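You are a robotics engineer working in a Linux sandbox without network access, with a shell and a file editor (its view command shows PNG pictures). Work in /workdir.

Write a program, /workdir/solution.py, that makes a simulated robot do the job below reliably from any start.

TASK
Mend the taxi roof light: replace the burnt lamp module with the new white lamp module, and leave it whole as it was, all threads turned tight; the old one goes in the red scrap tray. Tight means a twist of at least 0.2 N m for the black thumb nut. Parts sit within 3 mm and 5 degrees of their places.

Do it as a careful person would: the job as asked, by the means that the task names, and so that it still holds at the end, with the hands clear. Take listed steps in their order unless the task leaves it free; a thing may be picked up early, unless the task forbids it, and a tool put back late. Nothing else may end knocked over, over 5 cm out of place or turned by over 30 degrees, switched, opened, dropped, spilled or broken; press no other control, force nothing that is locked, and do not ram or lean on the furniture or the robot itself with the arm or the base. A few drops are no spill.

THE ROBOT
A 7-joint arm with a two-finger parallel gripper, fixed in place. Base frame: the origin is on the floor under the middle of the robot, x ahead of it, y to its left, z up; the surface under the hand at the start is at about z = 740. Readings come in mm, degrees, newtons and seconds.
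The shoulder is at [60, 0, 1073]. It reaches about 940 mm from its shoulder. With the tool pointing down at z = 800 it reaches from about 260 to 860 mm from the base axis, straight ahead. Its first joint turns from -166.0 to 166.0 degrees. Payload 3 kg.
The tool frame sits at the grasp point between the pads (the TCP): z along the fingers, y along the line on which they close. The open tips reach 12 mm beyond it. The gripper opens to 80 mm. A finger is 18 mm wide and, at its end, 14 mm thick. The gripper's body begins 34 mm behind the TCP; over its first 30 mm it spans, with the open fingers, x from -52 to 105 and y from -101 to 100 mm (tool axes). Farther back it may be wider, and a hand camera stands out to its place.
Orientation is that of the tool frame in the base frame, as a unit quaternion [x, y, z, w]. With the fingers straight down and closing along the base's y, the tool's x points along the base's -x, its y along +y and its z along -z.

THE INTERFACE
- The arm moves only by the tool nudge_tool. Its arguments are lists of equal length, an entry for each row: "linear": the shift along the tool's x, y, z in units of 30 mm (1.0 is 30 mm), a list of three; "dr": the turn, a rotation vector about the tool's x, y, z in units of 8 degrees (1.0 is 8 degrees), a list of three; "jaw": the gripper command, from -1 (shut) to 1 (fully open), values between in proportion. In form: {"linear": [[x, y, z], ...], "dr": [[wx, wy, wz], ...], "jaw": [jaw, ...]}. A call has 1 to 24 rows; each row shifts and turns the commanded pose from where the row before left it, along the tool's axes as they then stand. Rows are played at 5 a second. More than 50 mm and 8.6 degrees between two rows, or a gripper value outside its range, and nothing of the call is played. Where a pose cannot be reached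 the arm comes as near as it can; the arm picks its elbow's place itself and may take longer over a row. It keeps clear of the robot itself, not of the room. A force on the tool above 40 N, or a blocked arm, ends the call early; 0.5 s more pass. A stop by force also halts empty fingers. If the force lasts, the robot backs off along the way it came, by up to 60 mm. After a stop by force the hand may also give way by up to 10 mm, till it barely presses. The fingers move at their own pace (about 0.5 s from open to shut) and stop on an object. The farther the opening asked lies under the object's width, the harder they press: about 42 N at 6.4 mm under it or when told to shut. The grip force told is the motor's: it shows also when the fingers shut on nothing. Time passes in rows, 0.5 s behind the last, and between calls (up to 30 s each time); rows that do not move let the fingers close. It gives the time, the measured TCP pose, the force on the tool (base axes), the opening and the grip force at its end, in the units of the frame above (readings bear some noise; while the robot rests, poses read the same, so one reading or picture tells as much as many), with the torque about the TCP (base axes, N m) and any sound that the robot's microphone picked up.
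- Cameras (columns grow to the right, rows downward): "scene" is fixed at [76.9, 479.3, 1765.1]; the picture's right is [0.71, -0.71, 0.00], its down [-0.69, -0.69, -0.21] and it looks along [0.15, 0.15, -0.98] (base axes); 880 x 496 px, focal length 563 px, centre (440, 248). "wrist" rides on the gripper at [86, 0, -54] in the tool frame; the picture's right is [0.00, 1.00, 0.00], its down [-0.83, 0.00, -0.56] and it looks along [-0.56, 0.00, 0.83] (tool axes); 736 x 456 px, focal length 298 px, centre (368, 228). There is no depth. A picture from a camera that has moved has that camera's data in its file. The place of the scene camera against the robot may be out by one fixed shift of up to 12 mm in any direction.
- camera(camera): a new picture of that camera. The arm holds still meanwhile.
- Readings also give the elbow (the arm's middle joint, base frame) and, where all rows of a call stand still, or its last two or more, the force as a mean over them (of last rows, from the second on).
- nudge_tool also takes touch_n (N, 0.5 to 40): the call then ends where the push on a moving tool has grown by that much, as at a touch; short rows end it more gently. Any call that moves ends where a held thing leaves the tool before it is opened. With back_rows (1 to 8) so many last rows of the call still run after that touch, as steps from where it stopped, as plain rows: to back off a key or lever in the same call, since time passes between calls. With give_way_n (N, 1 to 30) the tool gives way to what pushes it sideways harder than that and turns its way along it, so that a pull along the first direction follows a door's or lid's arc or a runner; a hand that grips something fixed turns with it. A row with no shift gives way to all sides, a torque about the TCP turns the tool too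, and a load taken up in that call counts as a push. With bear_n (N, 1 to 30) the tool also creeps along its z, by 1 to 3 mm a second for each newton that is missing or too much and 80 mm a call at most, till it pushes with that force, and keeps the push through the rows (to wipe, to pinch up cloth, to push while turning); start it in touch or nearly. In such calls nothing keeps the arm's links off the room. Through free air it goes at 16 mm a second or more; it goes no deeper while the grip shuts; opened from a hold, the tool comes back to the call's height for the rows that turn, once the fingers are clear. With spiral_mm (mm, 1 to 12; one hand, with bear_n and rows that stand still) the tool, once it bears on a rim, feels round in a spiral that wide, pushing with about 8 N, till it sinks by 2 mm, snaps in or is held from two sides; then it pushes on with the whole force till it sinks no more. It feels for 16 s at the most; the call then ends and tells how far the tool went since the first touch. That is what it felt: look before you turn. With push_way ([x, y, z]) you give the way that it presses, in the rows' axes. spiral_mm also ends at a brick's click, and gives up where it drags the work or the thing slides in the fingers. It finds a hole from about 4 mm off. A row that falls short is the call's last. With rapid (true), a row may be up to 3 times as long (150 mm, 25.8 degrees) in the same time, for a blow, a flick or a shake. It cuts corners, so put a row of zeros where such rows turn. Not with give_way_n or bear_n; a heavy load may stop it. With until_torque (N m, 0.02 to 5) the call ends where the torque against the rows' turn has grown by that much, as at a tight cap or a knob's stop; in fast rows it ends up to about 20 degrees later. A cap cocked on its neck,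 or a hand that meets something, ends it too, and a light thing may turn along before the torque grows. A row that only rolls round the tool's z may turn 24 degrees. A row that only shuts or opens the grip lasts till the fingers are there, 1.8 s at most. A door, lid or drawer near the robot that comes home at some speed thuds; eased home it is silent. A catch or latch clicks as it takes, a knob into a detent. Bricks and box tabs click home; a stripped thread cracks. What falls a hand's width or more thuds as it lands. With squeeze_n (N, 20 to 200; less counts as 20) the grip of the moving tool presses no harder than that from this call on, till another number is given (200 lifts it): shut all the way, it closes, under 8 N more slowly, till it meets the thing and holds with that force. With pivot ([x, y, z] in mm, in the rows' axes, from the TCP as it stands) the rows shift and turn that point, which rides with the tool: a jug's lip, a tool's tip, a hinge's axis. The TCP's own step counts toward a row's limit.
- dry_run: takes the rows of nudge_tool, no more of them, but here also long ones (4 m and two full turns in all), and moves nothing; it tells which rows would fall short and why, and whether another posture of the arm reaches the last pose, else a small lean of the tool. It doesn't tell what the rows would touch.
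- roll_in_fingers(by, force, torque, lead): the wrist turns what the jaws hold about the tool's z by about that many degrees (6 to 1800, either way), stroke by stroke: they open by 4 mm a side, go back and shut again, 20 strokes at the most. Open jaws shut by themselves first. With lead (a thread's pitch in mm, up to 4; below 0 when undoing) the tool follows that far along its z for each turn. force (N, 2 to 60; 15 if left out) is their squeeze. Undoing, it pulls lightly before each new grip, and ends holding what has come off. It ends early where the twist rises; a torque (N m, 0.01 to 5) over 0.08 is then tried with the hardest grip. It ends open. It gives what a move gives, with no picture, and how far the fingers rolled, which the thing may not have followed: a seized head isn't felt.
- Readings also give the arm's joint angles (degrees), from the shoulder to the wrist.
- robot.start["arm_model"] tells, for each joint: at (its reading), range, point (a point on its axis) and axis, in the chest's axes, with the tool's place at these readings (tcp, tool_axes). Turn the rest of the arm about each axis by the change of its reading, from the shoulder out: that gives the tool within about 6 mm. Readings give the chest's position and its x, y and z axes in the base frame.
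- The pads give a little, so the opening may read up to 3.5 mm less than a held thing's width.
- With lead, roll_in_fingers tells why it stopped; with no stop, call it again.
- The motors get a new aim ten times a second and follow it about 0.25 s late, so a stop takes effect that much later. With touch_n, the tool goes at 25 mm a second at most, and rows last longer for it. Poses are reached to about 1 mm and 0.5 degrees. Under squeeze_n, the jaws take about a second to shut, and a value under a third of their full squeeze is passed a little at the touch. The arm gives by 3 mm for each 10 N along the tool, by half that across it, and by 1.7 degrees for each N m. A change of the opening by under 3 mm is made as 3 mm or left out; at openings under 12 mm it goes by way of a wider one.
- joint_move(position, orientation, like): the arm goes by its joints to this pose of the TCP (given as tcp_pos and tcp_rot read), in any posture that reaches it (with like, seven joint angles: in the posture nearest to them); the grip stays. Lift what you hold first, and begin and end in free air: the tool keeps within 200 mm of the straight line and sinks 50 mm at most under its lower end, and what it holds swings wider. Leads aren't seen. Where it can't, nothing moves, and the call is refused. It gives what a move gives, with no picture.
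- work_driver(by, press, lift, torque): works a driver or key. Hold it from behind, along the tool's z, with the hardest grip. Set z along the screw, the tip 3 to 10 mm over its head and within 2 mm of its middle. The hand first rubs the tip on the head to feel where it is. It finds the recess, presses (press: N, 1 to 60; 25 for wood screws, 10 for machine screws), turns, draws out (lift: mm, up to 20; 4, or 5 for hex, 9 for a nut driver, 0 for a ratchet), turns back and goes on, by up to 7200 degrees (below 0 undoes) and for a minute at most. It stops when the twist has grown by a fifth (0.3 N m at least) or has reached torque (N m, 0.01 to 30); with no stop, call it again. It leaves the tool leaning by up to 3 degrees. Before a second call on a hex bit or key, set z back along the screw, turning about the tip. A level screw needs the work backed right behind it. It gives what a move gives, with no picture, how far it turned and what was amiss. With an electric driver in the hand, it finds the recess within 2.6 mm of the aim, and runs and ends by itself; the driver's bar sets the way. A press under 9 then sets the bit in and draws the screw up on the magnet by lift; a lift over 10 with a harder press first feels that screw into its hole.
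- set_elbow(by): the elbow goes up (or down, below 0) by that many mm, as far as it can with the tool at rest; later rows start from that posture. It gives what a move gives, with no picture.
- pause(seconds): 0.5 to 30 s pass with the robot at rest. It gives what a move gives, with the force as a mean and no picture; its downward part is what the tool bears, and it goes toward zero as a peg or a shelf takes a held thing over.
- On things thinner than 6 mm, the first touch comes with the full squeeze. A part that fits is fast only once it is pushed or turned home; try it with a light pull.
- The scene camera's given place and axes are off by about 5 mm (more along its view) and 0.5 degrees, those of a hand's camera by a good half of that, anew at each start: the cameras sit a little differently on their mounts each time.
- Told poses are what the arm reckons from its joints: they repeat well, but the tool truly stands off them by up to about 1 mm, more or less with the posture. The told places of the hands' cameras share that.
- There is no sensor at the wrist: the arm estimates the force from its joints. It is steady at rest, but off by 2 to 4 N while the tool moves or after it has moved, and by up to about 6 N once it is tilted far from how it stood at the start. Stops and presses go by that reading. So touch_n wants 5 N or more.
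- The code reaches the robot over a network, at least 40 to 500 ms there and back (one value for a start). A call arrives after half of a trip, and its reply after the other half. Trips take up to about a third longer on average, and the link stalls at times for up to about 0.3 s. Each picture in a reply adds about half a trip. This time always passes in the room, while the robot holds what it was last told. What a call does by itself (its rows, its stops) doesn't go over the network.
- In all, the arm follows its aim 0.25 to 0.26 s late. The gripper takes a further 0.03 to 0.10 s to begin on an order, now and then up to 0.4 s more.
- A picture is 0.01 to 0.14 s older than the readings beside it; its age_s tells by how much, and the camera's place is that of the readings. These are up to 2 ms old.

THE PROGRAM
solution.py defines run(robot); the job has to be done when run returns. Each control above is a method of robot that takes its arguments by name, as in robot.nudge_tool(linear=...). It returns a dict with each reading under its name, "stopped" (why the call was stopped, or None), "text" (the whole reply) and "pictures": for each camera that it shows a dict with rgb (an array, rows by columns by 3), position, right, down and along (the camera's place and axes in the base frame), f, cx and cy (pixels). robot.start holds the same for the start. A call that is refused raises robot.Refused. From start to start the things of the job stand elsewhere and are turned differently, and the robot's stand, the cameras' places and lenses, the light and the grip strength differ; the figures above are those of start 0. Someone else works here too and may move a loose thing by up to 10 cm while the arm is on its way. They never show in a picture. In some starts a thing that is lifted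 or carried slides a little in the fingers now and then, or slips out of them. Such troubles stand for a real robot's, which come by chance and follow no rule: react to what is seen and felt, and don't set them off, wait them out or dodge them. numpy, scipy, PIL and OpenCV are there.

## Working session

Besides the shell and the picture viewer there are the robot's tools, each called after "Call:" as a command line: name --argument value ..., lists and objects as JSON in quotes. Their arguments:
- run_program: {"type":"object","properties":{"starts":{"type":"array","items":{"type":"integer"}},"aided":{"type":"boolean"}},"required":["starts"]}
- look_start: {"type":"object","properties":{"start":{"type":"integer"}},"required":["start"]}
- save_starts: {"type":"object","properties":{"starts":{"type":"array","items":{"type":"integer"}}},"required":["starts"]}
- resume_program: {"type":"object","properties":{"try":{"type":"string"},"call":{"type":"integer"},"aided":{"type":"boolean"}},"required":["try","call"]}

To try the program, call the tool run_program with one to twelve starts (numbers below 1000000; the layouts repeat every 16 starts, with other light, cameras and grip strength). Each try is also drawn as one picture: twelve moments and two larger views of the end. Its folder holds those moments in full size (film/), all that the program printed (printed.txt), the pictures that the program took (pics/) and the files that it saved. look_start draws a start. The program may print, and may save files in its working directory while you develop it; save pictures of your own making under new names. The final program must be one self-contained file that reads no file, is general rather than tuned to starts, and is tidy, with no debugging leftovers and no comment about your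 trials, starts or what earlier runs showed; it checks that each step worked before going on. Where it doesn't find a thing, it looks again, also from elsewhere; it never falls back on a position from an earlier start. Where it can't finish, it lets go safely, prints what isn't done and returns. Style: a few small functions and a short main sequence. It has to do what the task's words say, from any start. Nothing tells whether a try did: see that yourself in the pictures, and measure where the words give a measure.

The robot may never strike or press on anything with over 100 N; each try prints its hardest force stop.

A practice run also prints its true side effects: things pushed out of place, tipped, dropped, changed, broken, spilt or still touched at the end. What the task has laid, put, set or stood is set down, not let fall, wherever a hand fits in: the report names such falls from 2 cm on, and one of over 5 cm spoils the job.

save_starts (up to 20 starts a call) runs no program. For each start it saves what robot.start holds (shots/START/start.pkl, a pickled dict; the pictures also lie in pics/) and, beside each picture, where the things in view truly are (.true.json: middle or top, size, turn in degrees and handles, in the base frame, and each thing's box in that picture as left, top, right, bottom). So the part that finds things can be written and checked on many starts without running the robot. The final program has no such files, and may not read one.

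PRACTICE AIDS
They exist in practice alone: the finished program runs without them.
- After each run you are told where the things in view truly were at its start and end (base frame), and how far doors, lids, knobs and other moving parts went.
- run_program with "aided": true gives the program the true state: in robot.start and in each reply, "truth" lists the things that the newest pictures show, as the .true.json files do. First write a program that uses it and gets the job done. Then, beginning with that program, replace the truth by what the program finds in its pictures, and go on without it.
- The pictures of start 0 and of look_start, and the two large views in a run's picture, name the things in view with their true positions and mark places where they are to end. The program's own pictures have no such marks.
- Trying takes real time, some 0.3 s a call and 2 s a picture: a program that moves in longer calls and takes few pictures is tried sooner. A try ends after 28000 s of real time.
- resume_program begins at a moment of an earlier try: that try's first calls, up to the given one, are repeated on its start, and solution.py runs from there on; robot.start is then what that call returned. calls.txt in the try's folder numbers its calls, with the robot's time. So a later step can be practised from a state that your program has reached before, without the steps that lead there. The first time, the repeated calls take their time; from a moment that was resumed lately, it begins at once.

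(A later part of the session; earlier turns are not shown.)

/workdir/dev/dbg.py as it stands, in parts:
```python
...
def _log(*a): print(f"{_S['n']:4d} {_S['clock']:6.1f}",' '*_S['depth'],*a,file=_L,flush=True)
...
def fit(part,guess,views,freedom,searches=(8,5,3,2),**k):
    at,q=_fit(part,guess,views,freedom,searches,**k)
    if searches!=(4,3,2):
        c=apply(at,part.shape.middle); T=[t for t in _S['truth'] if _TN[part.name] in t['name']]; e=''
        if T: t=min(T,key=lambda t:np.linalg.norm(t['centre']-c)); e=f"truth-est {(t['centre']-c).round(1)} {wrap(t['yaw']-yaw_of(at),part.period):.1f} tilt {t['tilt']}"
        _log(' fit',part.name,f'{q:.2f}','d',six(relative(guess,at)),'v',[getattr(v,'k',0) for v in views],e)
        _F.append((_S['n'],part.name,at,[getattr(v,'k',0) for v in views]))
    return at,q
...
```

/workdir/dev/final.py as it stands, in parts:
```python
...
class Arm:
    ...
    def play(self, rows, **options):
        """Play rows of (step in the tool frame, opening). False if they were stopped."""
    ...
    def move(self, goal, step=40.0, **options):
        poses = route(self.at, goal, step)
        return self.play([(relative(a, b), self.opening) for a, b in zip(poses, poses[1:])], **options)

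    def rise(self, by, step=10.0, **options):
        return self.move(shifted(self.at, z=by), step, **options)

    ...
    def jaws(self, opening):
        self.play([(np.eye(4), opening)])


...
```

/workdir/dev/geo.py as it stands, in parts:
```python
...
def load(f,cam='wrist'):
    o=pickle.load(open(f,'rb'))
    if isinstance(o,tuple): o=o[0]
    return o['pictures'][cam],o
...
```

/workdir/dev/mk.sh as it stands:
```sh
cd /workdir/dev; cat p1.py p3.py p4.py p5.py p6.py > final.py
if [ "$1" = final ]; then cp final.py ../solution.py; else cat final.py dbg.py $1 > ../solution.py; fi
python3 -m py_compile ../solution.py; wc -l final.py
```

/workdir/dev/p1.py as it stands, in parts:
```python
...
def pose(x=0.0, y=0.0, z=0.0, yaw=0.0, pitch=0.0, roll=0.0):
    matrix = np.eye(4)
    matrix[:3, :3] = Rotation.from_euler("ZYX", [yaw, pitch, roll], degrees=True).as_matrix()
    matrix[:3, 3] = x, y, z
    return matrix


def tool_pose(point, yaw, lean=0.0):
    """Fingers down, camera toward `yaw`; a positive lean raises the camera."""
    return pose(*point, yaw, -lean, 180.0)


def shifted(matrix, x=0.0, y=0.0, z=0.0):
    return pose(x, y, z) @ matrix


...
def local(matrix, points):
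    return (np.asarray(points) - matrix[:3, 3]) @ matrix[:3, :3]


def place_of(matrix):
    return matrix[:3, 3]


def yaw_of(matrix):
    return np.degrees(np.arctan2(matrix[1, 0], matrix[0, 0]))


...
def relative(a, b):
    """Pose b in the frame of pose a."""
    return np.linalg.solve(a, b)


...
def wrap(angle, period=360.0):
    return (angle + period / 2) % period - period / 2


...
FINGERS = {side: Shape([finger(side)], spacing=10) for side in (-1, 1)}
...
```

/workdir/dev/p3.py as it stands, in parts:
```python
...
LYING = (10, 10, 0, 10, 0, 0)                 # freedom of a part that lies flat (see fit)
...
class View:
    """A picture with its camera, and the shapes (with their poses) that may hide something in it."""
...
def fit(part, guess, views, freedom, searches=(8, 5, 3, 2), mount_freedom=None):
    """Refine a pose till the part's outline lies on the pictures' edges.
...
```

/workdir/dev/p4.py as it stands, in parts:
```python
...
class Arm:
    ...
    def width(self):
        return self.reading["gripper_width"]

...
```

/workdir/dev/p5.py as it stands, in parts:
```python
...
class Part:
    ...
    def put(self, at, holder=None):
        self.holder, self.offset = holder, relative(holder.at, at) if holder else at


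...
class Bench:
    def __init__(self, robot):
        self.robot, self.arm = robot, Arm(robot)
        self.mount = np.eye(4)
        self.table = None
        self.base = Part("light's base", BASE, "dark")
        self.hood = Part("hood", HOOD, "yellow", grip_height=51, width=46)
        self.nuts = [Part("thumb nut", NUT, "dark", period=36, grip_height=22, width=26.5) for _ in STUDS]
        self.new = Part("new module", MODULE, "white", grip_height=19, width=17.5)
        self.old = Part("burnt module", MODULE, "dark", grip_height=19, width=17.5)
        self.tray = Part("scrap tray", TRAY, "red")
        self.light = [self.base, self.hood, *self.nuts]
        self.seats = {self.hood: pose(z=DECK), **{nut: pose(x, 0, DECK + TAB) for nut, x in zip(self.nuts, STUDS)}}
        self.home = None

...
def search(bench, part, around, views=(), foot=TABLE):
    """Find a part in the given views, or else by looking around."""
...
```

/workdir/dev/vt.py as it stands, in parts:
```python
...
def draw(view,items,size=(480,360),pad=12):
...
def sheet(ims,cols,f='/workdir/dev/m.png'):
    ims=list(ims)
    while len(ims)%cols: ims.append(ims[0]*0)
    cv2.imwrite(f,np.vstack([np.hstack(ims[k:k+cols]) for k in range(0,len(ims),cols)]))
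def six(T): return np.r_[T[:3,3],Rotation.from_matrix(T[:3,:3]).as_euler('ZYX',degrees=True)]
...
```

```bash
cd /workdir/dev; cat ../runs/014_start2/pics/012_wrist.json | tr -d ' \n' | cut -c1-500; echo; cat >> vt.py <<'EOF'
import json
from PIL import Image
class FakeRobot:
    start={'tcp_pos':[0,0,1000],'tcp_rot':[0,1,0,0],'gripper_width':80}
class Run:
    def __init__(s,n,st):
        s.dir=f'/workdir/runs/{n:03d}_start{st}'; s.V,s.F=pickle.load(open(s.dir+'/views.pkl','rb'))
        s.files=sorted((f for f in glob.glob(s.dir+'/pics/*.png') if not f.split('/')[-1].startswith('000')),key=lambda f:int(f.split('/')[-1].split('_')[0]))
        s.b=Bench(FakeRobot)
    def picture(s,k):
        f=s.files[s.V[k]['pic']-1]; j=json.load(open(f[:-3]+'json')); j['rgb']=np.array(Image.open(f).convert('RGB')); return j
    def view(s,k,mount=None):
        d=s.V[k]; b=s.b; sc={}; nuts=list(b.nuts)
        for n,at in d['screens']:
            if n in (-1,1): sc[n]=FINGERS[n],at
            else:
                p=nuts.pop(0) if n=='thumb nut' else next(p for p in (b.base,b.hood,b.new,b.old,b.tray) if p.name==n); sc[p]=p.shape,at; p.put(at)
        v=View(s.picture(k),np.eye(4),sc); v.camera=d['cam'] if mount is None else v.told@mount; v.k=k; v.tool=d['tool']; v.truth=d['truth']; return v
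    def part(s,name): return next(p for p in (s.b.base,s.b.hood,s.b.new,s.b.old,s.b.tray,*s.b.nuts) if p.name==name)
EOF
cat > go.sh <<'EOF'
cd /workdir/dev; cat p1.py p3.py p4.py p5.py p6.py vt.py $1 > run_$1; shift_f=$1; shift; python3 run_$shift_f "$@"; rm run_$shift_f
EOF
cat > a1.py <<'EOF'
ims=[]
for s in (2,7,5):
    R=Run(14,s); n,name,at,ks=R.F[1]; ks0=R.F[2][3]
    views=[R.view(k) for k in ks]
    for v in views: v.screens.update({p:(p.shape,at@R.b.seats[p]) for p in R.b.light[1:]})
    for se in ((20,12,6,3,2,2),(3,2,2)): at,q=fit(R.b.base,at,views,LYING,se,mount_freedom=(3,3,3,.5,.5,.5))
    print(s,q,six(relative(views[0].told,views[0].camera)),views[0].focal)
    ims+=[draw(v,[(R.b.base,at)],(440,330)) for v in views]
sheet(ims,4)
EOF
sh go.sh a1.py
```

```text
{"position":[42.2,581.4,1013.5],"right":[-0.9996,-0.0274,0.0038],"down":[-0.0206,0.8292,0.5585],"along":[-0.0184,0.5582,-0.8295],"f":298.3,"cx":368.0,"cy":228.0,"age_s":0.033}

2 0.5387931034482759 [1.75 2.58 4.66 0.19 0.37 0.63] 298.3
7 0.9895470383275261 [-0.41 -1.12  4.42 -0.05  0.16  0.08] 298.3
5 0.9979674796747967 [ 0.61 -1.    0.76 -0.26  0.38 -0.34] 298.3
```

View /workdir/dev/m.png

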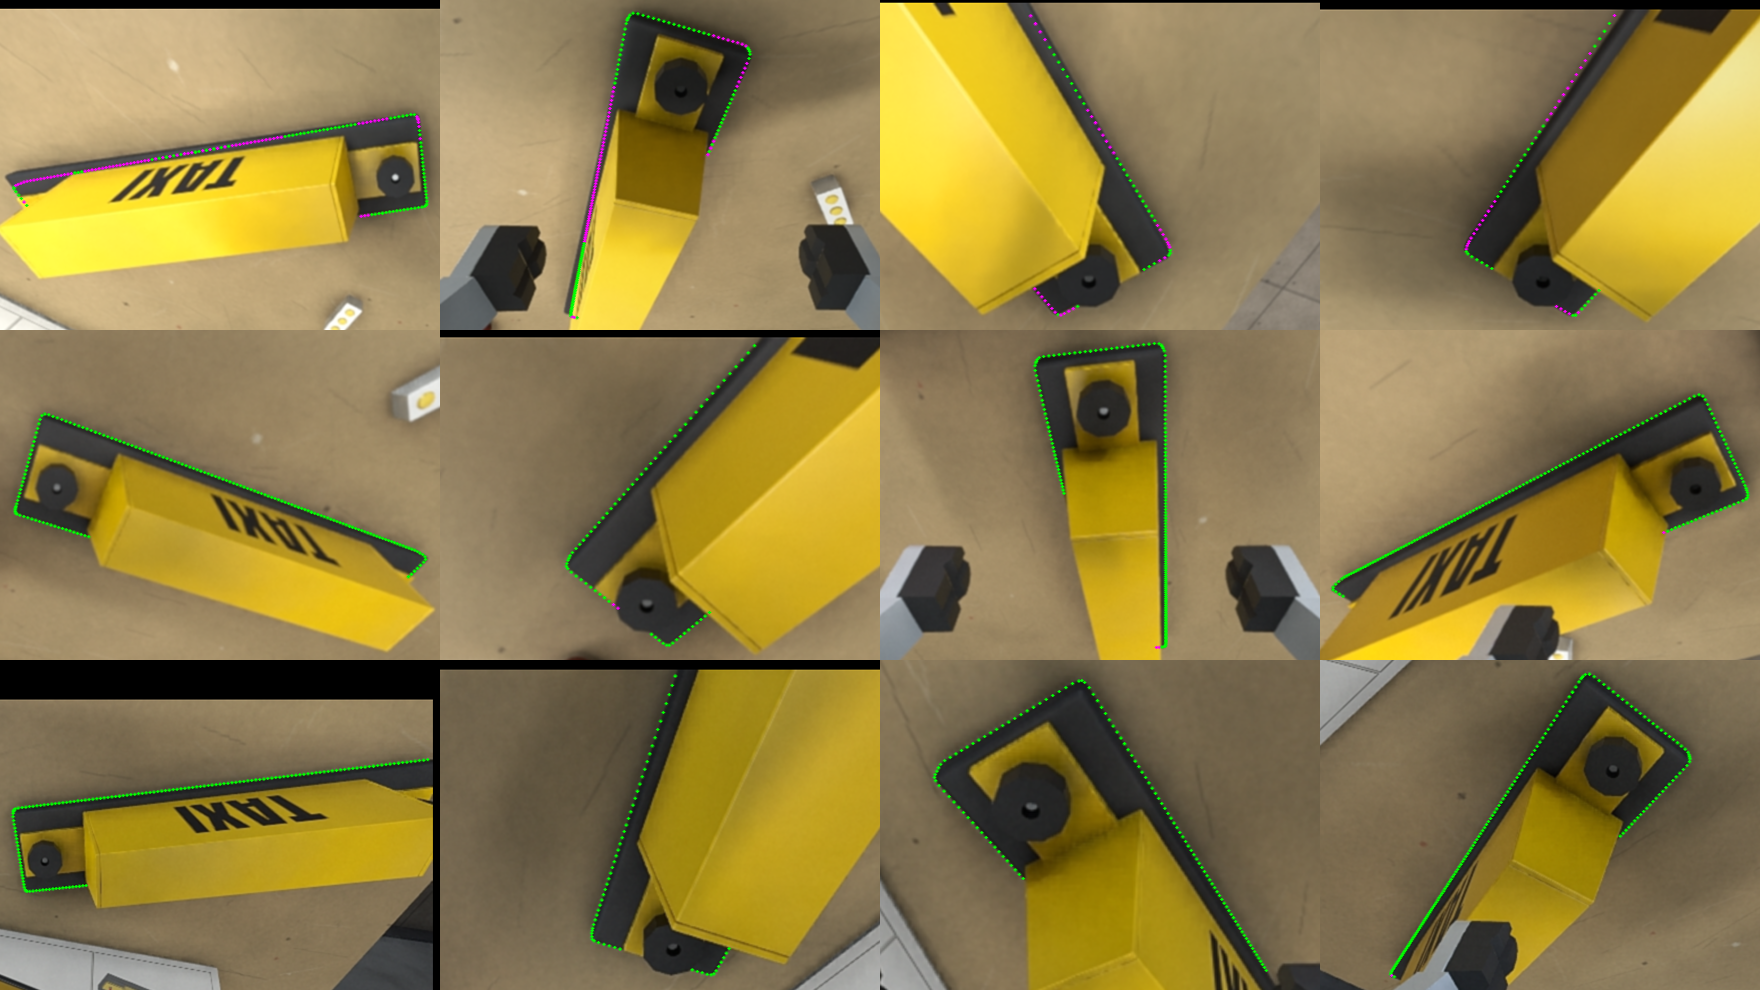

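```bash
cd /workdir/dev; cat > a2.py <<'EOF'
for s in (0,1,3,4,5,7,8,9,10,11,13):
    R=Run(14,s); n,name,at,ks=R.F[1]
    views=[R.view(k) for k in ks]; used=R.view(R.F[2][3][0])
    for v in views: v.screens.update({p:(p.shape,at@R.b.seats[p]) for p in R.b.light[1:]})
    for se in ((20,12,6,3,2,2),(3,2,2),(3,2,2,2)): at,q=fit(R.b.base,at,views,LYING,se,mount_freedom=(3,3,3,.5,.5,.5))
    M=relative(views[0].told,views[0].camera)
    c=[l.split() for l in open(R.dir+'/calls.txt')]; c=[x for x in c if len(x)==4 and x[2]=='s']
    dt=[float(b[1])-float(a[1]) for a,b in zip(c,c[1:]) if b[3]=='camera' and a[3]=='nudge_tool']
    print(s,f'{q:.2f}','M',six(M),'used',six(relative(used.told,used.camera)),'dt',np.median(dt).round(2),'age',np.mean([R.picture(k)['age_s'] for k in ks]).round(2))
    n,name,at,ks=R.F[2]
    if len(ks)!=2: continue
    for mount in (None,M):
        vs=[R.view(k,mount) for k in ks]; a2,q2=fit(R.b.base,at,vs,LYING)
        r=[fit(R.b.base,at,[v],(5,5,5,2,0,0)) for v in vs]
        print('    ',f'{q2:.2f}',*[f'{q:.2f} {six(relative(a2,a))[:4]}' for a,q in r])
EOF
sh go.sh a2.py
```

```text
0 0.94 M [-1.47 -1.72  1.39 -0.03  0.01 -0.4 ] used [-1.46 -1.74  1.38 -0.02  0.01 -0.41] dt 0.1 age 0.04
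     0.94 1.00 [ 0.07  0.66 -0.17  0.17] 0.99 [-0.06 -0.15 -0.21  0.07]
     0.93 1.00 [ 0.08  0.69 -0.18  0.17] 0.99 [-0.07 -0.14 -0.27  0.07]
1 0.98 M [-0.09 -2.05  0.18 -0.32 -0.29 -0.44] used [-0.07 -2.02  0.19 -0.3  -0.3  -0.43] dt 0.2 age 0.04
     1.00 1.00 [-0.2   0.38 -0.6   0.1 ] 0.81 [-1.05  1.   -5.83 -0.09]
     1.00 1.00 [-0.2   0.46 -0.61  0.12] 0.81 [-1.08  0.99 -5.97 -0.06]
3 0.99 M [ 1.84  0.11 -0.33 -0.13 -0.15  0.07] used [ 1.82  0.11 -0.33 -0.13 -0.15  0.07] dt 0.2 age 0.03
     0.83 0.99 [-0.12 -0.77  0.13  0.06] 1.00 [-0.1   0.14 -0.54 -0.07]
     0.82 0.99 [-0.12 -0.8   0.13  0.06] 1.00 [-0.1   0.14 -0.53 -0.06]
4 1.00 M [-6.77 -2.51 -1.22  0.21 -0.13 -0.27] used [-6.73 -2.52 -1.22  0.23 -0.15 -0.27] dt 0.3 age 0.04
     0.94 0.98 [-0.04 -0.98 -0.09 -0.31] 1.00 [-0.    0.52  0.07 -0.27]
     0.96 0.98 [-0.04 -0.9  -0.09 -0.29] 1.00 [ 0.01  0.5   0.07 -0.26]
5 1.00 M [ 0.14 -0.77  0.78 -0.28  0.52 -0.28] used [ 2.23 -1.71  1.03 -1.13  0.02 -0.53] dt 0.3 age 0.03
     0.61 0.95 [-2.98  0.64 -7.42  0.57] 0.98 [-0.14 -1.39 -0.64  0.74]
     0.93 0.99 [-0.16  0.59 -0.75  0.27] 0.95 [ 0.2  -0.13  1.49  0.11]
7 0.99 M [-0.55 -1.12  4.41 -0.11  0.2   0.08] used [-0.  0. -0. -0.  0.  0.] dt 0.1 age 0.09
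8 1.00 M [-0.51 -0.72  7.13  0.04 -0.27 -0.14] used [-0.59 -0.72  7.13  0.   -0.24 -0.14] dt 0.1 age 0.03
     1.00 1.00 [-0.32 -0.14 -0.23 -0.  ] 1.00 [ 0.13  0.06 -0.13 -0.03]
     1.00 1.00 [-0.3  -0.29 -0.23 -0.03] 1.00 [ 0.1   0.11 -0.15 -0.06]
9 0.97 M [-3.14 -1.61 -0.75  0.57  0.86 -0.51] used [-2.73 -1.16 -0.73  0.35  0.81 -0.37] dt 0.3 age 0.03
     0.87 0.98 [ 0.12  3.37 -0.82 -0.12] 1.00 [-0.08  0.02 -0.28 -0.01]
     0.85 0.98 [ 0.17  2.79 -0.86 -0.11] 1.00 [-0.05  0.02 -0.09 -0.01]
10 0.97 M [ 3.39 -1.06 -6.02 -0.26 -0.35 -0.4 ] used [ 3.32 -1.06 -6.03 -0.3  -0.32 -0.4 ] dt 0.2 age 0.09
     0.98 0.99 [-0.72 -0.33  0.25  0.06] 0.58 [-0.54 -0.54 -3.12  0.16]
     0.95 0.99 [-0.71 -0.48  0.25  0.05] 0.85 [-1.36 -1.16 -7.12  0.05]
11 1.00 M [ 1.29  1.86 -4.29  0.17  0.05  0.24] used [ 1.25  1.86 -4.29  0.15  0.06  0.24] dt 0.1 age 0.04
     1.00 0.99 [-0.12  0.19  0.73  0.05] 1.00 [ 0.   -0.05 -0.16  0.03]
     1.00 0.99 [-0.12  0.1   0.73  0.03] 1.00 [ 0.   -0.01 -0.16  0.01]
13 1.00 M [ 1.57  2.48  1.11 -0.31 -0.18 -0.25] used [ 2.47 -2.5   0.05 -0.46 -0.48 -1.08] dt 0.2 age 0.03
     0.97 1.00 [-0.58  0.3  -1.77  0.08] 0.99 [-0.02 -0.05  0.2   0.04]
     0.98 0.92 [-0.1   0.33 -0.46  0.09] 1.00 [-0.05 -0.12 -0.16  0.08]
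```

```bash
cd /workdir/runs; f(){ sed "s/truth-est/T/; s/tilt/t/; s/ cpu[0-9]*//; s/light's //; s/  */ /g; s/\[ /[/g"; }; for s in 1 4 10 11 13 8; do echo "== $s"; awk '/fit_new/{p=1} /refit_hood/{p=0} p' 014_start$s/log.txt | grep -B8 "!! fit_new" | grep -E "fit (new|light)|= lower" | f | cut -c1-140 | head -9; done
```

```text
== 1
 264 575.2 fit base 0.99 d [0.36 0.09 -0.03 0.06 0. 0. ] v [264] T [-1. 1. 0.] 0.2 t 0
 264 575.2 fit new module 0.99 d [0.64 -0.81 -0.04 -0.24 0.08 -0. ] v [264] T [-0.3 0.9 -0.6] 0.1 t 0
 269 583.4 = lower 4.99 [290.5, 710.1, 778.0] F [0.8, 1.0, 0.0] w 17.2 42.6
== 4
 297 638.0 fit base 0.98 d [0.07 -0.23 0.48 -0.25 0. 0. ] v [297] T [-1.2 0.2 -0.5] 0.8 t 0
 297 638.0 fit new module 0.92 d [1.14 0.82 1.15 -0.17 -0.13 -0. ] v [297] T [-1.3 0. -2. ] -0.6 t 0
 302 646.5 = lower 5.46 [260.1, 660.9, 777.8] F [0.3, -1.6, 0.2] w 17.2 38.3
 337 690.4 fit base 1.00 d [0.17 0.17 0.12 -0.33 0. 0. ] v [337] T [-1.3 0.2 -0.6] 0.8 t 0
 337 690.4 fit new module 0.93 d [0.42 0.26 1.02 -0.05 0.13 -0. ] v [337] T [-1.4 0.3 -1.3] 0.3 t 0
 342 699.0 = lower 5.21 [260.4, 661.5, 777.8] F [-0.8, -1.5, -0.9] w 17.2 37.9
 377 742.7 fit base 0.97 d [0.27 -0.19 0.24 -0.36 0. 0. ] v [377] T [-1.4 0.5 -0.8] 0.8 t 0
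 377 742.7 fit new module 0.97 d [1.42 0.7 1. 0.17 -0.04 -0. ] v [377] T [-1.3 -0. -2.2] 0.7 t 0
 382 751.4 = lower 4.85 [259.6, 661.4, 777.9] F [-1.6, -0.6, 0.7] w 17.2 38.2
== 10
 304 590.4 fit base 0.98 d [1.11 0.15 0.59 -0.09 0. 0. ] v [304] T [-1.1 1.1 -0.6] 0.4 t 0
 304 590.4 fit new module 0.97 d [1.08 0.08 1.27 0.01 -0.08 0. ] v [304] T [-0.1 1.8 -1.6] -0.2 t 0
 309 597.6 = lower 5.28 [231.0, 661.4, 777.2] F [0.0, 1.5, 2.5] w 16.9 45.0
== 11
 276 531.1 fit base 0.95 d [-0.34 -0.09 0.26 0.07 0. 0. ] v [276] T [-1. -0.5 -0.3] -0.0 t 0
 276 531.1 fit new module 0.99 d [-0.08 -0.39 0.35 -0.02 -0.21 0. ] v [276] T [-0.8 -1. -1.2] 0.1 t 0
 281 537.7 = lower 4.99 [106.1, 574.7, 777.6] F [-0.1, 1.2, 0.5] w 17.0 42.5
== 13
 302 598.0 fit base 0.92 d [1.12 -0.46 -1.44 0.04 0. 0. ] v [302] T [-3. 0.3 1.4] -0.1 t 0
 302 598.0 fit new module 0.80 d [1.34 -0.83 -0.41 -0.14 2.62 0. ] v [302] T [-4. 1.1 -0.1] 0.2 t 0
 307 605.3 = lower 6.88 [295.7, 675.0, 779.2] F [0.1, 1.2, 1.8] w 17.1 36.6
 340 647.6 fit base 0.95 d [0.95 0.05 0.23 0.12 0. 0. ] v [340] T [-2.7 -0.2 1.2] -0.1 t 0
 340 647.6 fit new module 0.78 d [0.14 0.49 0.18 0.14 2.33 -0. ] v [340] T [-3.6 0.7 -0.4] -0.4 t 0
 345 655.1 = lower 7.29 [296.7, 675.4, 779.3] F [-0.1, 1.4, 0.5] w 17.1 35.9
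 380 698.7 fit base 0.94 d [1.1 -0.35 -0.02 0.07 0. 0. ] v [380] T [-2.7 0. 1.2] -0.2 t 0
 380 698.7 fit new module 0.98 d [0.85 -1.11 -0.63 -0.05 0.75 -0. ] v [380] T [-3.5 0.5 -0.6] -0.4 t 0
 385 706.4 = lower 5.51 [295.8, 675.6, 777.0] F [0.1, -1.1, 2.1] w 17.1 35.7
== 8
 269 539.4 fit base 0.96 d [0.48 0.33 -0.02 -0.1 0. 0. ] v [269] T [0.1 0.7 0. ] -0.4 t 0
 269 539.4 fit new module 0.28 d [-0.12 0.74 -0.46 0.26 -0.85 0. ] v [269] T [-0.6 -0.2 -4.9] -0.5 t 1
```

```bash
cd /workdir/runs; f(){ sed "s/truth-est/T/; s/tilt/t/; s/ cpu[0-9]*//; s/light's //; s/  */ /g; s/\[ /[/g"; }; for s in 0 1 10; do echo "== $s"; awk '/refit_nut/{p=1} p' 014_start$s/log.txt | grep -E -A1 "check_hold thumb|= lower" | grep -E "fit thumb|= lower" | f | cut -c1-140 ; done; grep roll_in 014_start1/log.txt | f | cut -c1-200 | sed -n '1,14p;40,60p'; for s in 0 1 3 4 8 10 11; do echo $s $(grep -c roll_in 014_start$s/log.txt) $(grep -m1 "= shut" 014_start$s/log.txt | f); done
```

```text
== 0
 378 666.9 fit thumb nut 0.84 d [1.05 -0.27 0.17 1.59 -0.16 -0. ] v [378] T [0.5 1.2 -0.4] 16.3 t 0
 383 672.9 = lower 7.17 [187.8, 753.0, 794.0] F [0.0, 1.0, 1.6] w 27.0 42.1
 387 679.6 fit thumb nut 0.87 d [-0.74 -0.67 -0.83 0.53 0.27 0. ] v [387] T [1.1 0.4 0.3] 16.7 t 0
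 392 684.9 = lower -0.46 [60.2, 751.0, 762.2] F [1.4, 2.8, 3.7] w 27.0 42.5
 416 712.1 fit thumb nut 0.85 d [1.17 -0.28 -0.69 0.05 0.34 0. ] v [416] T [1. 1.7 0.3] 16.7 t 0
 421 718.7 = lower -0.59 [188.9, 753.0, 787.1] F [0.5, 1.6, 1.2] w 26.8 42.4
 502 942.1 fit thumb nut 0.79 d [1.11 -0.96 0.2 0.51 0.29 0. ] v [502] T [1. 1.2 -0.6] 16.2 t 0
 507 947.7 = lower 6.71 [214.0, 477.9, 793.3] F [0.9, 2.2, 0.3] w 27.0 42.1
 511 954.1 fit thumb nut 0.75 d [-0.24 0.32 -0.58 -0.97 -0.64 0. ] v [511] T [1. 0.7 0.3] 17.5 t 2
 516 959.4 = lower -0.19 [285.1, 421.0, 762.0] F [-0.1, 0.1, 6.8] w 27.0 42.4
 540 987.1 fit thumb nut 0.91 d [0.39 -0.56 -0.11 -0.36 1.06 -0. ] v [540] T [1.1 0. 0.3] 17.8 t 0
 545 993.0 = lower -0.10 [213.8, 476.7, 786.9] F [2.4, -2.5, 6.9] w 27.0 41.7
== 1
 368 712.8 fit thumb nut 0.84 d [0.98 -0.55 -0.99 2.67 0.29 -0. ] v [368] T [-0.6 0.7 -0.1] 15.7 t 0
 373 719.8 = lower -1.09 [160.1, 753.9, 786.7] F [0.9, -1.3, 4.7] w 27.1 42.9
 563 1511.1 fit thumb nut 0.90 d [-0.48 -0.45 -0.26 0.89 0.81 0. ] v [563] T [-0.3 1. 0.1] 16.9 t 0
 568 1517.8 = lower -0.26 [420.8, 663.2, 787.1] F [-1.0, -4.4, 4.2] w 27.1 43.0
== 10
 407 718.2 fit thumb nut 0.85 d [-0.63 -0.41 0.2 2.6 -0.19 -0. ] v [407] T [0.3 0.3 -0.6] 16.4 t 0
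 412 724.5 = lower 0.30 [129.2, 753.2, 787.2] F [-2.0, -1.8, 5.3] w 26.8 44.5
 649 1825.6 fit thumb nut 0.92 d [-0.17 -0.28 0.21 0.29 0.95 -0. ] v [649] T [0.7 0.7 -0.3] 17.7 t 0
 654 1831.6 = lower 7.01 [334.1, 568.1, 793.4] F [-1.1, 0.0, 4.8] w 26.8 44.6
 658 1837.4 fit thumb nut 0.86 d [-0.06 -0.12 0.34 0.47 -0.35 -0. ] v [658] T [0.8 0.6 -0.2] 17.5 t 1
 663 1843.0 = lower 0.45 [375.9, 511.0, 761.5] F [-3.0, -1.1, 8.4] w 26.8 44.9
 687 1872.4 fit thumb nut 0.92 d [-0.41 -0.43 0.22 0.05 0.87 0. ] v [687] T [0.2 -0.4 -0.4] -17.9 t 0
 692 1878.9 = lower 0.41 [332.6, 565.5, 788.1] F [-4.2, -3.7, 8.3] w 26.6 44.4
 420 875.1 * roll_in_fingers {'fingers rolled': 36.0} [159.2, 753.6, 781.7] F [1.0, 1.2, -1.0] w 41.6
 422 882.7 * roll_in_fingers {'fingers rolled': 36.0} [159.6, 753.9, 780.7] F [1.8, 1.0, -1.4] w 41.2
 424 890.4 * roll_in_fingers {'fingers rolled': 36.0} [159.4, 753.3, 781.7] F [0.2, 1.1, -0.2] w 41.2
 426 898.2 * roll_in_fingers {'fingers rolled': 36.0} [160.2, 753.6, 781.2] F [0.6, 1.4, 0.2] w 41.2
 428 906.1 * roll_in_fingers {'fingers rolled': 36.0} [160.2, 753.1, 780.8] F [1.1, 0.7, 0.4] w 41.2
 430 913.8 * roll_in_fingers {'fingers rolled': 36.0} [159.7, 753.8, 781.1] F [0.4, 1.7, -0.9] w 41.2
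 432 921.4 * roll_in_fingers {'fingers rolled': 36.0} [160.4, 753.7, 781.2] F [0.4, -0.2, -0.6] w 41.2
 434 935.8 * roll_in_fingers {'stopped': 'the twist at the wrist rose to the torque asked for', 'fingers rolled': 10.0} [160.3, 753.4, 780.8] F [0.1, 0.6, -0.9] w 41.2
 436 952.0 * roll_in_fingers {'fingers rolled': 36.0} [159.7, 754.0, 780.8] F [1.2, 0.8, -1.1] w 42.2
 438 968.4 * roll_in_fingers {'fingers rolled': 36.0} [159.5, 753.5, 780.9] F [0.6, 0.3, -1.8] w 42.2
 440 983.7 * roll_in_fingers {'stopped': 'the twist at the wrist rose to the torque asked for', 'fingers rolled': 20.0} [160.1, 753.9, 780.9] F [0.0, 0.5, -0.9] w 42.2
 442 999.7 * roll_in_fingers {'fingers rolled': 36.0} [160.0, 753.1, 780.5] F [0.4, 0.7, -1.0] w 42.2
 444 1016.8 * roll_in_fingers {'fingers rolled': 36.0} [160.1, 753.8, 781.5] F [1.6, -0.1, -0.5] w 42.2
 446 1025.2 * roll_in_fingers {'fingers rolled': 36.0} [160.2, 754.0, 780.6] F [1.6, 1.1, -0.4] w 42.2
 498 1315.3 * roll_in_fingers {'fingers rolled': 36.0} [160.2, 753.3, 780.7] F [1.4, 0.1, -0.1] w 41.6
 517 1343.4 * roll_in_fingers {'fingers rolled': 36.0} [159.6, 753.5, 780.6] F [1.0, 0.7, -0.4] w 41.2
 519 1351.7 * roll_in_fingers {'fingers rolled': 36.0} [159.9, 753.6, 781.1] F [0.4, -0.1, -0.2] w 41.2
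 521 1360.0 * roll_in_fingers {'fingers rolled': 36.0} [159.8, 752.8, 781.2] F [0.0, 0.2, -0.4] w 41.2
 523 1368.2 * roll_in_fingers {'fingers rolled': 36.0} [159.5, 753.4, 781.3] F [0.6, 1.3, -1.1] w 41.2
 525 1376.5 * roll_in_fingers {'fingers rolled': 36.0} [159.6, 753.7, 780.3] F [0.5, -0.6, -0.1] w 41.2
 527 1384.9 * roll_in_fingers {'fingers rolled': 36.0} [160.0, 754.0, 780.6] F [0.8, 1.3, -1.0] w 41.2
 529 1398.7 * roll_in_fingers {'stopped': 'the twist at the wrist rose to the torque asked for'} [159.0, 752.8, 781.6] F [0.3, 0.8, -0.3] w 41.2
 531 1413.7 * roll_in_fingers {'fingers rolled': 36.0} [160.2, 753.2, 780.5] F [1.0, 0.6, -0.3] w 41.2
 533 1421.9 * roll_in_fingers {'fingers rolled': 36.0} [159.4, 753.1, 780.9] F [0.3, -0.3, -0.6] w 41.2
 535 1430.5 * roll_in_fingers {'fingers rolled': 36.0} [160.0, 753.4, 780.7] F [0.1, 0.2, -0.5] w 41.2
 537 1438.8 * roll_in_fingers {'fingers rolled': 36.0} [160.2, 752.8, 781.5] F [0.9, 1.0, -0.6] w 41.2
 539 1454.6 * roll_in_fingers {'fingers rolled': 36.0} [159.7, 752.4, 780.8] F [1.3, 0.7, -0.7] w 41.2
 541 1468.4 * roll_in_fingers {'stopped': 'the twist at the wrist rose to the torque asked for', 'fingers rolled': 1.0} [159.2, 753.7, 780.5] F [0.3, 1.1, -1.2] w 41.2
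 543 1481.4 * roll_in_fingers {'stopped': 'the twist at the wrist rose to the torque asked for', 'fingers rolled': 1.0} [159.4, 753.6, 780.7] F [1.0, 0.7, 0.0] w 41.2
 615 1674.9 * roll_in_fingers {'fingers rolled': 36.0} [420.8, 662.5, 780.2] F [0.9, 0.6, -0.2] w 41.9
 617 1682.6 * roll_in_fingers {'fingers rolled': 36.0} [420.0, 663.9, 781.5] F [1.1, 0.8, 0.1] w 41.9
 619 1690.3 * roll_in_fingers {'fingers rolled': 36.0} [420.7, 662.8, 780.9] F [1.6, 0.4, -0.8] w 41.9
 621 1698.0 * roll_in_fingers {'fingers rolled': 36.0} [420.6, 662.6, 780.6] F [1.0, 1.5, -0.9] w 41.9
 623 1705.6 * roll_in_fingers {'fingers rolled': 36.0} [420.8, 663.5, 781.4] F [-0.4, 1.3, -0.8] w 41.9
 625 1713.6 * roll_in_fingers {'fingers rolled': 36.0} [420.5, 663.2, 780.3] F [0.3, 0.2, -1.0] w 42.2
0 11 35 43.3 = shut [206.6, 702.8, 805.2] F [-0.3, 1.6, -0.5] w 45.8 42.3
1 62 78 213.8 = shut [159.8, 755.4, 787.0] F [-0.9, 0.3, -0.9] w 25.7 43.6
3 18 36 45.5 = shut [295.3, 689.1, 804.8] F [-0.4, -0.8, 0.0] w 45.8 33.1
4 18 37 51.6 = shut [269.7, 691.3, 805.5] F [-0.2, -1.2, -1.3] w 45.6 38.5
8 12 35 43.6 = shut [342.6, 630.6, 804.0] F [-0.2, 0.8, -1.1] w 46.2 40.0
10 157 36 47.2 = shut [234.7, 703.1, 805.3] F [0.8, 0.2, 3.1] w 45.7 45.0
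11 13 79 194.5 = shut [15.3, 680.3, 786.6] F [-2.6, 1.7, 0.1] w 26.8 42.0
```

```bash
cd /workdir/dev; grep -ho "'heard': '[^']*'" ../runs/014*/log.txt | sort | uniq -c; grep -h "'stopped'" ../runs/014*/log.txt | grep -v "twist at\|changed by as much" | cut -c1-250 | head; cat > a3.py <<'EOF'
import re
for r,s in [(13,6),(13,14)]+[(14,s) for s in (0,1,3,4,8,10,11,13)]:
    R=Run(r,s); L=open(R.dir+'/log.txt').read().split('\n')
    for i,l in enumerate(L):
        m=re.match(r'\s*(\d+).* lower (new module|thumb nut|hood) \[(.*)\]',l)
        if not m: continue
        tg=pose(*map(float,m[3].split()))
        if tg[2,3]<750: continue
        e=next(x for x in L[i:] if '= lower' in x); h=float(e.split('= lower')[1].split()[0]); p=eval(re.search(r'\[.*?\]',e)[0])
        n,name,at,ks=[f for f in R.F if f[0]<=int(m[1]) and f[1]==m[2]][-1]
        off=relative(R.V[ks[0]]['tool'],at); tool=tg@np.linalg.inv(off)
        print(s,m[2][:5],'FAIL' if h>2.8 else 'ok  ',f'{h:5.1f}','reached',local(tool,p)[:2],'inhand',six(off)[:3], six(off@pose(roll=180))[3:].round(1))
EOF
sh go.sh a3.py | sort -k2,2 -s
```

```text
      8 'heard': 'pop'
      7 'heard': 'snap'
6 hood ok     0.6 reached [-0.09 -0.21] inhand [-0.25  0.16 50.85] [ 0.2 -0.1  0. ]
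14 hood ok    -0.8 reached [-0.01 -0.2 ] inhand [-1.2  -0.54 51.06] [ 0.  -0.2  0.3]
0 hood ok    -0.5 reached [0.09 0.17] inhand [ 0.8   0.67 51.18] [-0.  -0.2  0. ]
1 hood ok    -0.8 reached [-0.45  0.36] inhand [ 0.23  1.18 52.13] [-0.3  0.  -0.1]
3 hood FAIL  10.0 reached [1.21 0.21] inhand [ 0.86  0.38 51.87] [-0.1  0.1  0.1]
3 hood ok    -0.9 reached [-0.08  0.27] inhand [-0.09  0.68 51.55] [0.4 0.  0. ]
4 hood ok     0.2 reached [ 0.   -0.15] inhand [-0.47 -0.12 50.96] [0.2 0.2 0.1]
8 hood ok    -0.4 reached [0.02 0.71] inhand [ 0.47 -0.45 52.24] [0.2 0.3 0.1]
10 hood ok     0.0 reached [ 0.43 -0.17] inhand [-0.45  1.1  51.05] [-0.  -0.2 -0.3]
11 hood ok     0.1 reached [0.21 0.01] inhand [ 0.35 -0.32 51.29] [ 0.1  0.1 -0.1]
6 new m FAIL   4.8 reached [-0.01 -0.06] inhand [ 0.67  0.39 18.06] [-0.1 -0.  -0.4]
6 new m ok     1.7 reached [-0.01 -0.49] inhand [ 1.31 -0.   18.91] [ 0.1  0.1 -0. ]
14 new m ok     1.3 reached [ 0.35 -0.4 ] inhand [-0.08 -0.22 19.48] [-0.2  0.3  0.1]
0 new m ok     1.4 reached [-0.78  0.02] inhand [-1.25  0.33 19.41] [ 0.2 -0.6 -0.1]
1 new m FAIL   5.0 reached [-0.19 -1.2 ] inhand [ 0.96  0.69 19.04] [-0.1  0.  -0.1]
1 new m ok     1.4 reached [0.33 0.04] inhand [ 1.    0.43 19.  ] [-0.  -0.3  0.1]
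3 new m ok     1.4 reached [-0.3   0.12] inhand [-0.72  0.7  19.1 ] [-0.2 -0.2 -0. ]
4 new m FAIL   5.5 reached [-0.14 -0.27] inhand [ 1.62 -0.05 17.84] [-0.   0.4 -0.4]
4 new m FAIL   5.2 reached [-0.88 -0.77] inhand [ 0.97 -0.1  17.98] [-0.1  0.1 -0. ]
4 new m FAIL   4.8 reached [-0.34 -0.48] inhand [ 2.16 -0.24 18.21] [-0.1 -0.2 -0.2]
4 new m ok     1.5 reached [ 0.12 -0.55] inhand [ 0.02 -0.06 17.94] [ 0.1  0.2 -0.2]
8 new m ok     1.1 reached [ 0.04 -0.31] inhand [ 0.59 -0.49 18.74] [ 0.5 -0.5  0.2]
10 new m FAIL   5.3 reached [-0.75 -0.14] inhand [ 1.16  0.18 17.33] [0.3 0.3 0.1]
10 new m ok     1.9 reached [ 0.39 -0.67] inhand [ 1.    0.26 17.69] [ 0.3  0.5 -0.1]
11 new m FAIL   5.0 reached [-0.38 -0.63] inhand [-0.23 -0.44 18.35] [ 0.1  0.1 -0. ]
11 new m ok     1.4 reached [-0.59 -0.02] inhand [ 0.25 -0.35 18.97] [-0.1 -0.1  0.1]
13 new m FAIL   6.9 reached [ 0.53 -0.73] inhand [ 0.86  0.61 19.8 ] [ 0.2 -2.1 -0.2]
13 new m FAIL   7.3 reached [ 0.72 -0.94] inhand [-0.3   0.26 19.22] [-0.2 -2.3 -0. ]
13 new m FAIL   5.5 reached [-0.2  -0.91] inhand [ 0.46  0.67 18.73] [ 0.1 -0.7 -0.1]
13 new m FAIL   7.5 reached [ 0.42 -0.17] inhand [-0.    0.2  19.06] [ 0.3 -3.9 -0. ]
6 thumb ok     0.6 reached [0.6  0.66] inhand [ 0.86  0.32 21.18] [-1.7 -0.1  0.2]
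6 thumb ok    -0.4 reached [0.09 0.35] inhand [-0.15  0.24 21.89] [-0.8 -0.1 -0. ]
14 thumb ok     0.1 reached [ 0.26 -0.4 ] inhand [ 1.37 -0.26 21.91] [-0.3  0.2 -0.1]
14 thumb ok    -0.5 reached [-0.34  0.23] inhand [ 0.03 -0.16 23.44] [ 0.1 -1.1  0.1]
0 thumb FAIL   7.2 reached [-1.36  0.53] inhand [ 1.09 -0.3  21.83] [-1.4 -0.2  0.2]
0 thumb ok    -0.6 reached [-0.98 -0.39] inhand [ 1.33  0.32 22.69] [ 0.3 -0.3 -0. ]
0 thumb FAIL   6.7 reached [-0.13 -0.5 ] inhand [ 1.49  0.21 21.59] [-0.2 -0.   0.4]
0 thumb ok    -0.1 reached [0.01 0.06] inhand [ 0.21  0.43 22.01] [ 0.6 -1.1 -0. ]
1 thumb ok    -1.1 reached [0.66 0.7 ] inhand [ 0.85  0.45 22.79] [-2.7 -0.   0.4]
1 thumb ok    -0.3 reached [0.15 0.55] inhand [-0.31  0.93 22.36] [-0.8 -1.2  0. ]
3 thumb ok    -0.6 reached [ 0.04 -0.26] inhand [ 0.17  0.38 22.93] [-2.1 -0.2  0.1]
3 thumb ok    -0.3 reached [ 0.41 -0.25] inhand [-0.7   0.78 22.09] [-2.8 -0.4 -0. ]
4 thumb ok     0.3 reached [ 0.69 -0.19] inhand [ 1.79 -0.25 22.12] [12.7  0.6  0.2]
4 thumb ok    -0.2 reached [-0.81  0.51] inhand [-0.6  -0.15 22.64] [ 0.2 -1.   0.2]
8 thumb ok    -0.1 reached [-0.01  0.26] inhand [ 0.55 -0.08 22.06] [ 1.3 -0.2 -0. ]
8 thumb ok    -0.5 reached [-0.11  0.57] inhand [-0.45 -0.09 22.7 ] [ 0.2 -1.6 -0.2]
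10 thumb ok     0.3 reached [-0.44  0.04] inhand [-0.54  0.07 21.9 ] [-2.6  0.2  0.1]
10 thumb FAIL   7.0 reached [ 0.46 -0.51] inhand [-0.17  0.86 21.39] [-0.2 -1.4  0.1]
10 thumb ok     0.4 reached [0.2  0.84] inhand [-0.7   0.27 22.68] [-0.4 -0.7 -0.3]
11 thumb ok     0.6 reached [-0.31  0.67] inhand [ 0.21 -0.04 21.39] [ 1.  -0.5 -0.1]
11 thumb ok    -0.2 reached [-0.38  0.29] inhand [-0.26 -0.45 22.37] [-3.3 -0.6 -0. ]
```

```bash
cd /workdir/dev; grep -n -B3 -A3 "tighten" ../runs/014_start1/log.txt | sed -n 1,5p | cut -c1-200; cat > a4.py <<'EOF'
R=Run(14,1); print([ (n,six(at)) for n,name,at,ks in R.F if 370<n<420 and 'base' in name])
EOF
sh go.sh a4.py
cat > x1.py <<'EOF'

def _run(robot):
    b=Bench(robot); arm=b.arm; arm.opening=arm.width
    c=pose(160.0,753.6,781,-19.2+180*(abs(wrap(yaw_of(arm.at)+19))>90))@tool_pose((0,0,0),0)
    def rd(t):
        arm.play([(np.eye(4),arm.opening)]*3); r=arm.reading
        _log(t,six(relative(c,arm.at))[:4],'T',r['wrist_torque'],'F',r['ft_force'],'w',r['gripper_width'],r['grip_force'])
    _log(robot.start['text'])
    for z in (0,2):
        arm.jaws(36); arm.move(c@pose(z=z,yaw=-18),touch_n=12); rd('open'); arm.jaws(0); rd('shut')
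        for k in range(12): arm.play([(pose(yaw=3),0)]); rd('cw')
    _log(arm.reading['text'])
    for k in range(12): arm.play([(pose(yaw=-3),0)]); rd('ccw')
    for k in range(3):
        arm.jaws(36); arm.move(c@pose(yaw=18)); arm.jaws(0); arm.move(c@pose(yaw=-18)); rd('undo')
    for j in range(7):
        arm.jaws(36); arm.move(c@pose(yaw=-20)); rd('open'); arm.jaws(0); rd('shut')
        for k in range(4): arm.play([(pose(yaw=5),0)]*2); rd('cw')
    arm.jaws(36)
    for x in (0,276):
        d=pose(*place_of(c),-19.2)@pose(x); d[:3,:3]=c[:3,:3]
        arm.rise(90); arm.move(shifted(d,z=90))
        for roll in (0,20):
            arm.move(d@pose(z=-5,yaw=roll),10); arm.move(d@pose(z=12,yaw=roll),1,touch_n=9); rd(f'floor {x} {roll}')
    arm.rise(90)
EOF
sh mk.sh x1.py
```

```text
218- 384  732.7    fit light's base 0.00 d [ 0.  0.  0. -0.  0.  0.] v [384] truth-est [-0.3  0.6  0. ] 0.1 tilt 0
219- 384  732.7   !! (ignored) the light's base is no longer where it was
220- 390  740.0   spin thumb nut -1 56
221: 418  868.5   tighten thumb nut
222- 420  875.1      * roll_in_fingers {'fingers rolled': 36.0} [159.2, 753.6, 781.7] F [1.0, 1.2, -1.0] w 41.6
[(380, array([290.35, 708.36, 740.  , -19.13,   0.  ,   0.  ])), (384, array([290.35, 708.36, 740.  , -19.13,   0.  ,   0.  ]))]
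1109 final.py
```

Call:
resume_program --try "014_start1" --call 434 --aided true

```text
start 1: the program ran to its end; ended at 1214 s after 206 calls; force stops 0; side effects: none; picture: runs/015_start1/film.png
truly, at the start (base frame, mm): roof light base middle [290.0, 710.0, 756.0], turned -19.0 degrees; yellow taxi hood middle [290.0, 710.0, 789.0], turned -19.0 degrees; white lamp module middle [70.0, 694.0, 747.0], turned 172.0 degrees; black thumb nut middle [160.0, 756.0, 767.0], turned -19.0 degrees; black thumb nut middle [420.0, 664.0, 767.0], turned -19.0 degrees; red scrap tray top [567.0, 582.0, 744.0], turned -72.0 degrees; red scrap tray middle [567.0, 582.0, 757.0], turned -72.0 degrees
truly, at the end (base frame, mm): roof light base middle [289.0, 709.0, 756.0], turned -19.0 degrees; yellow taxi hood middle [288.0, 709.0, 789.0], turned -19.0 degrees; black thumb nut middle [159.0, 754.0, 767.0], turned 68.0 degrees; black thumb nut middle [450.0, 555.0, 748.0], turned 21.0 degrees; red scrap tray middle [567.0, 582.0, 757.0], turned -72.0 degrees; roof light leaflet middle [525.0, 945.0, 873.0], turned -51.0 degrees; red arrow face middle [684.0, 323.0, 758.0], turned 45.0 degrees
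```

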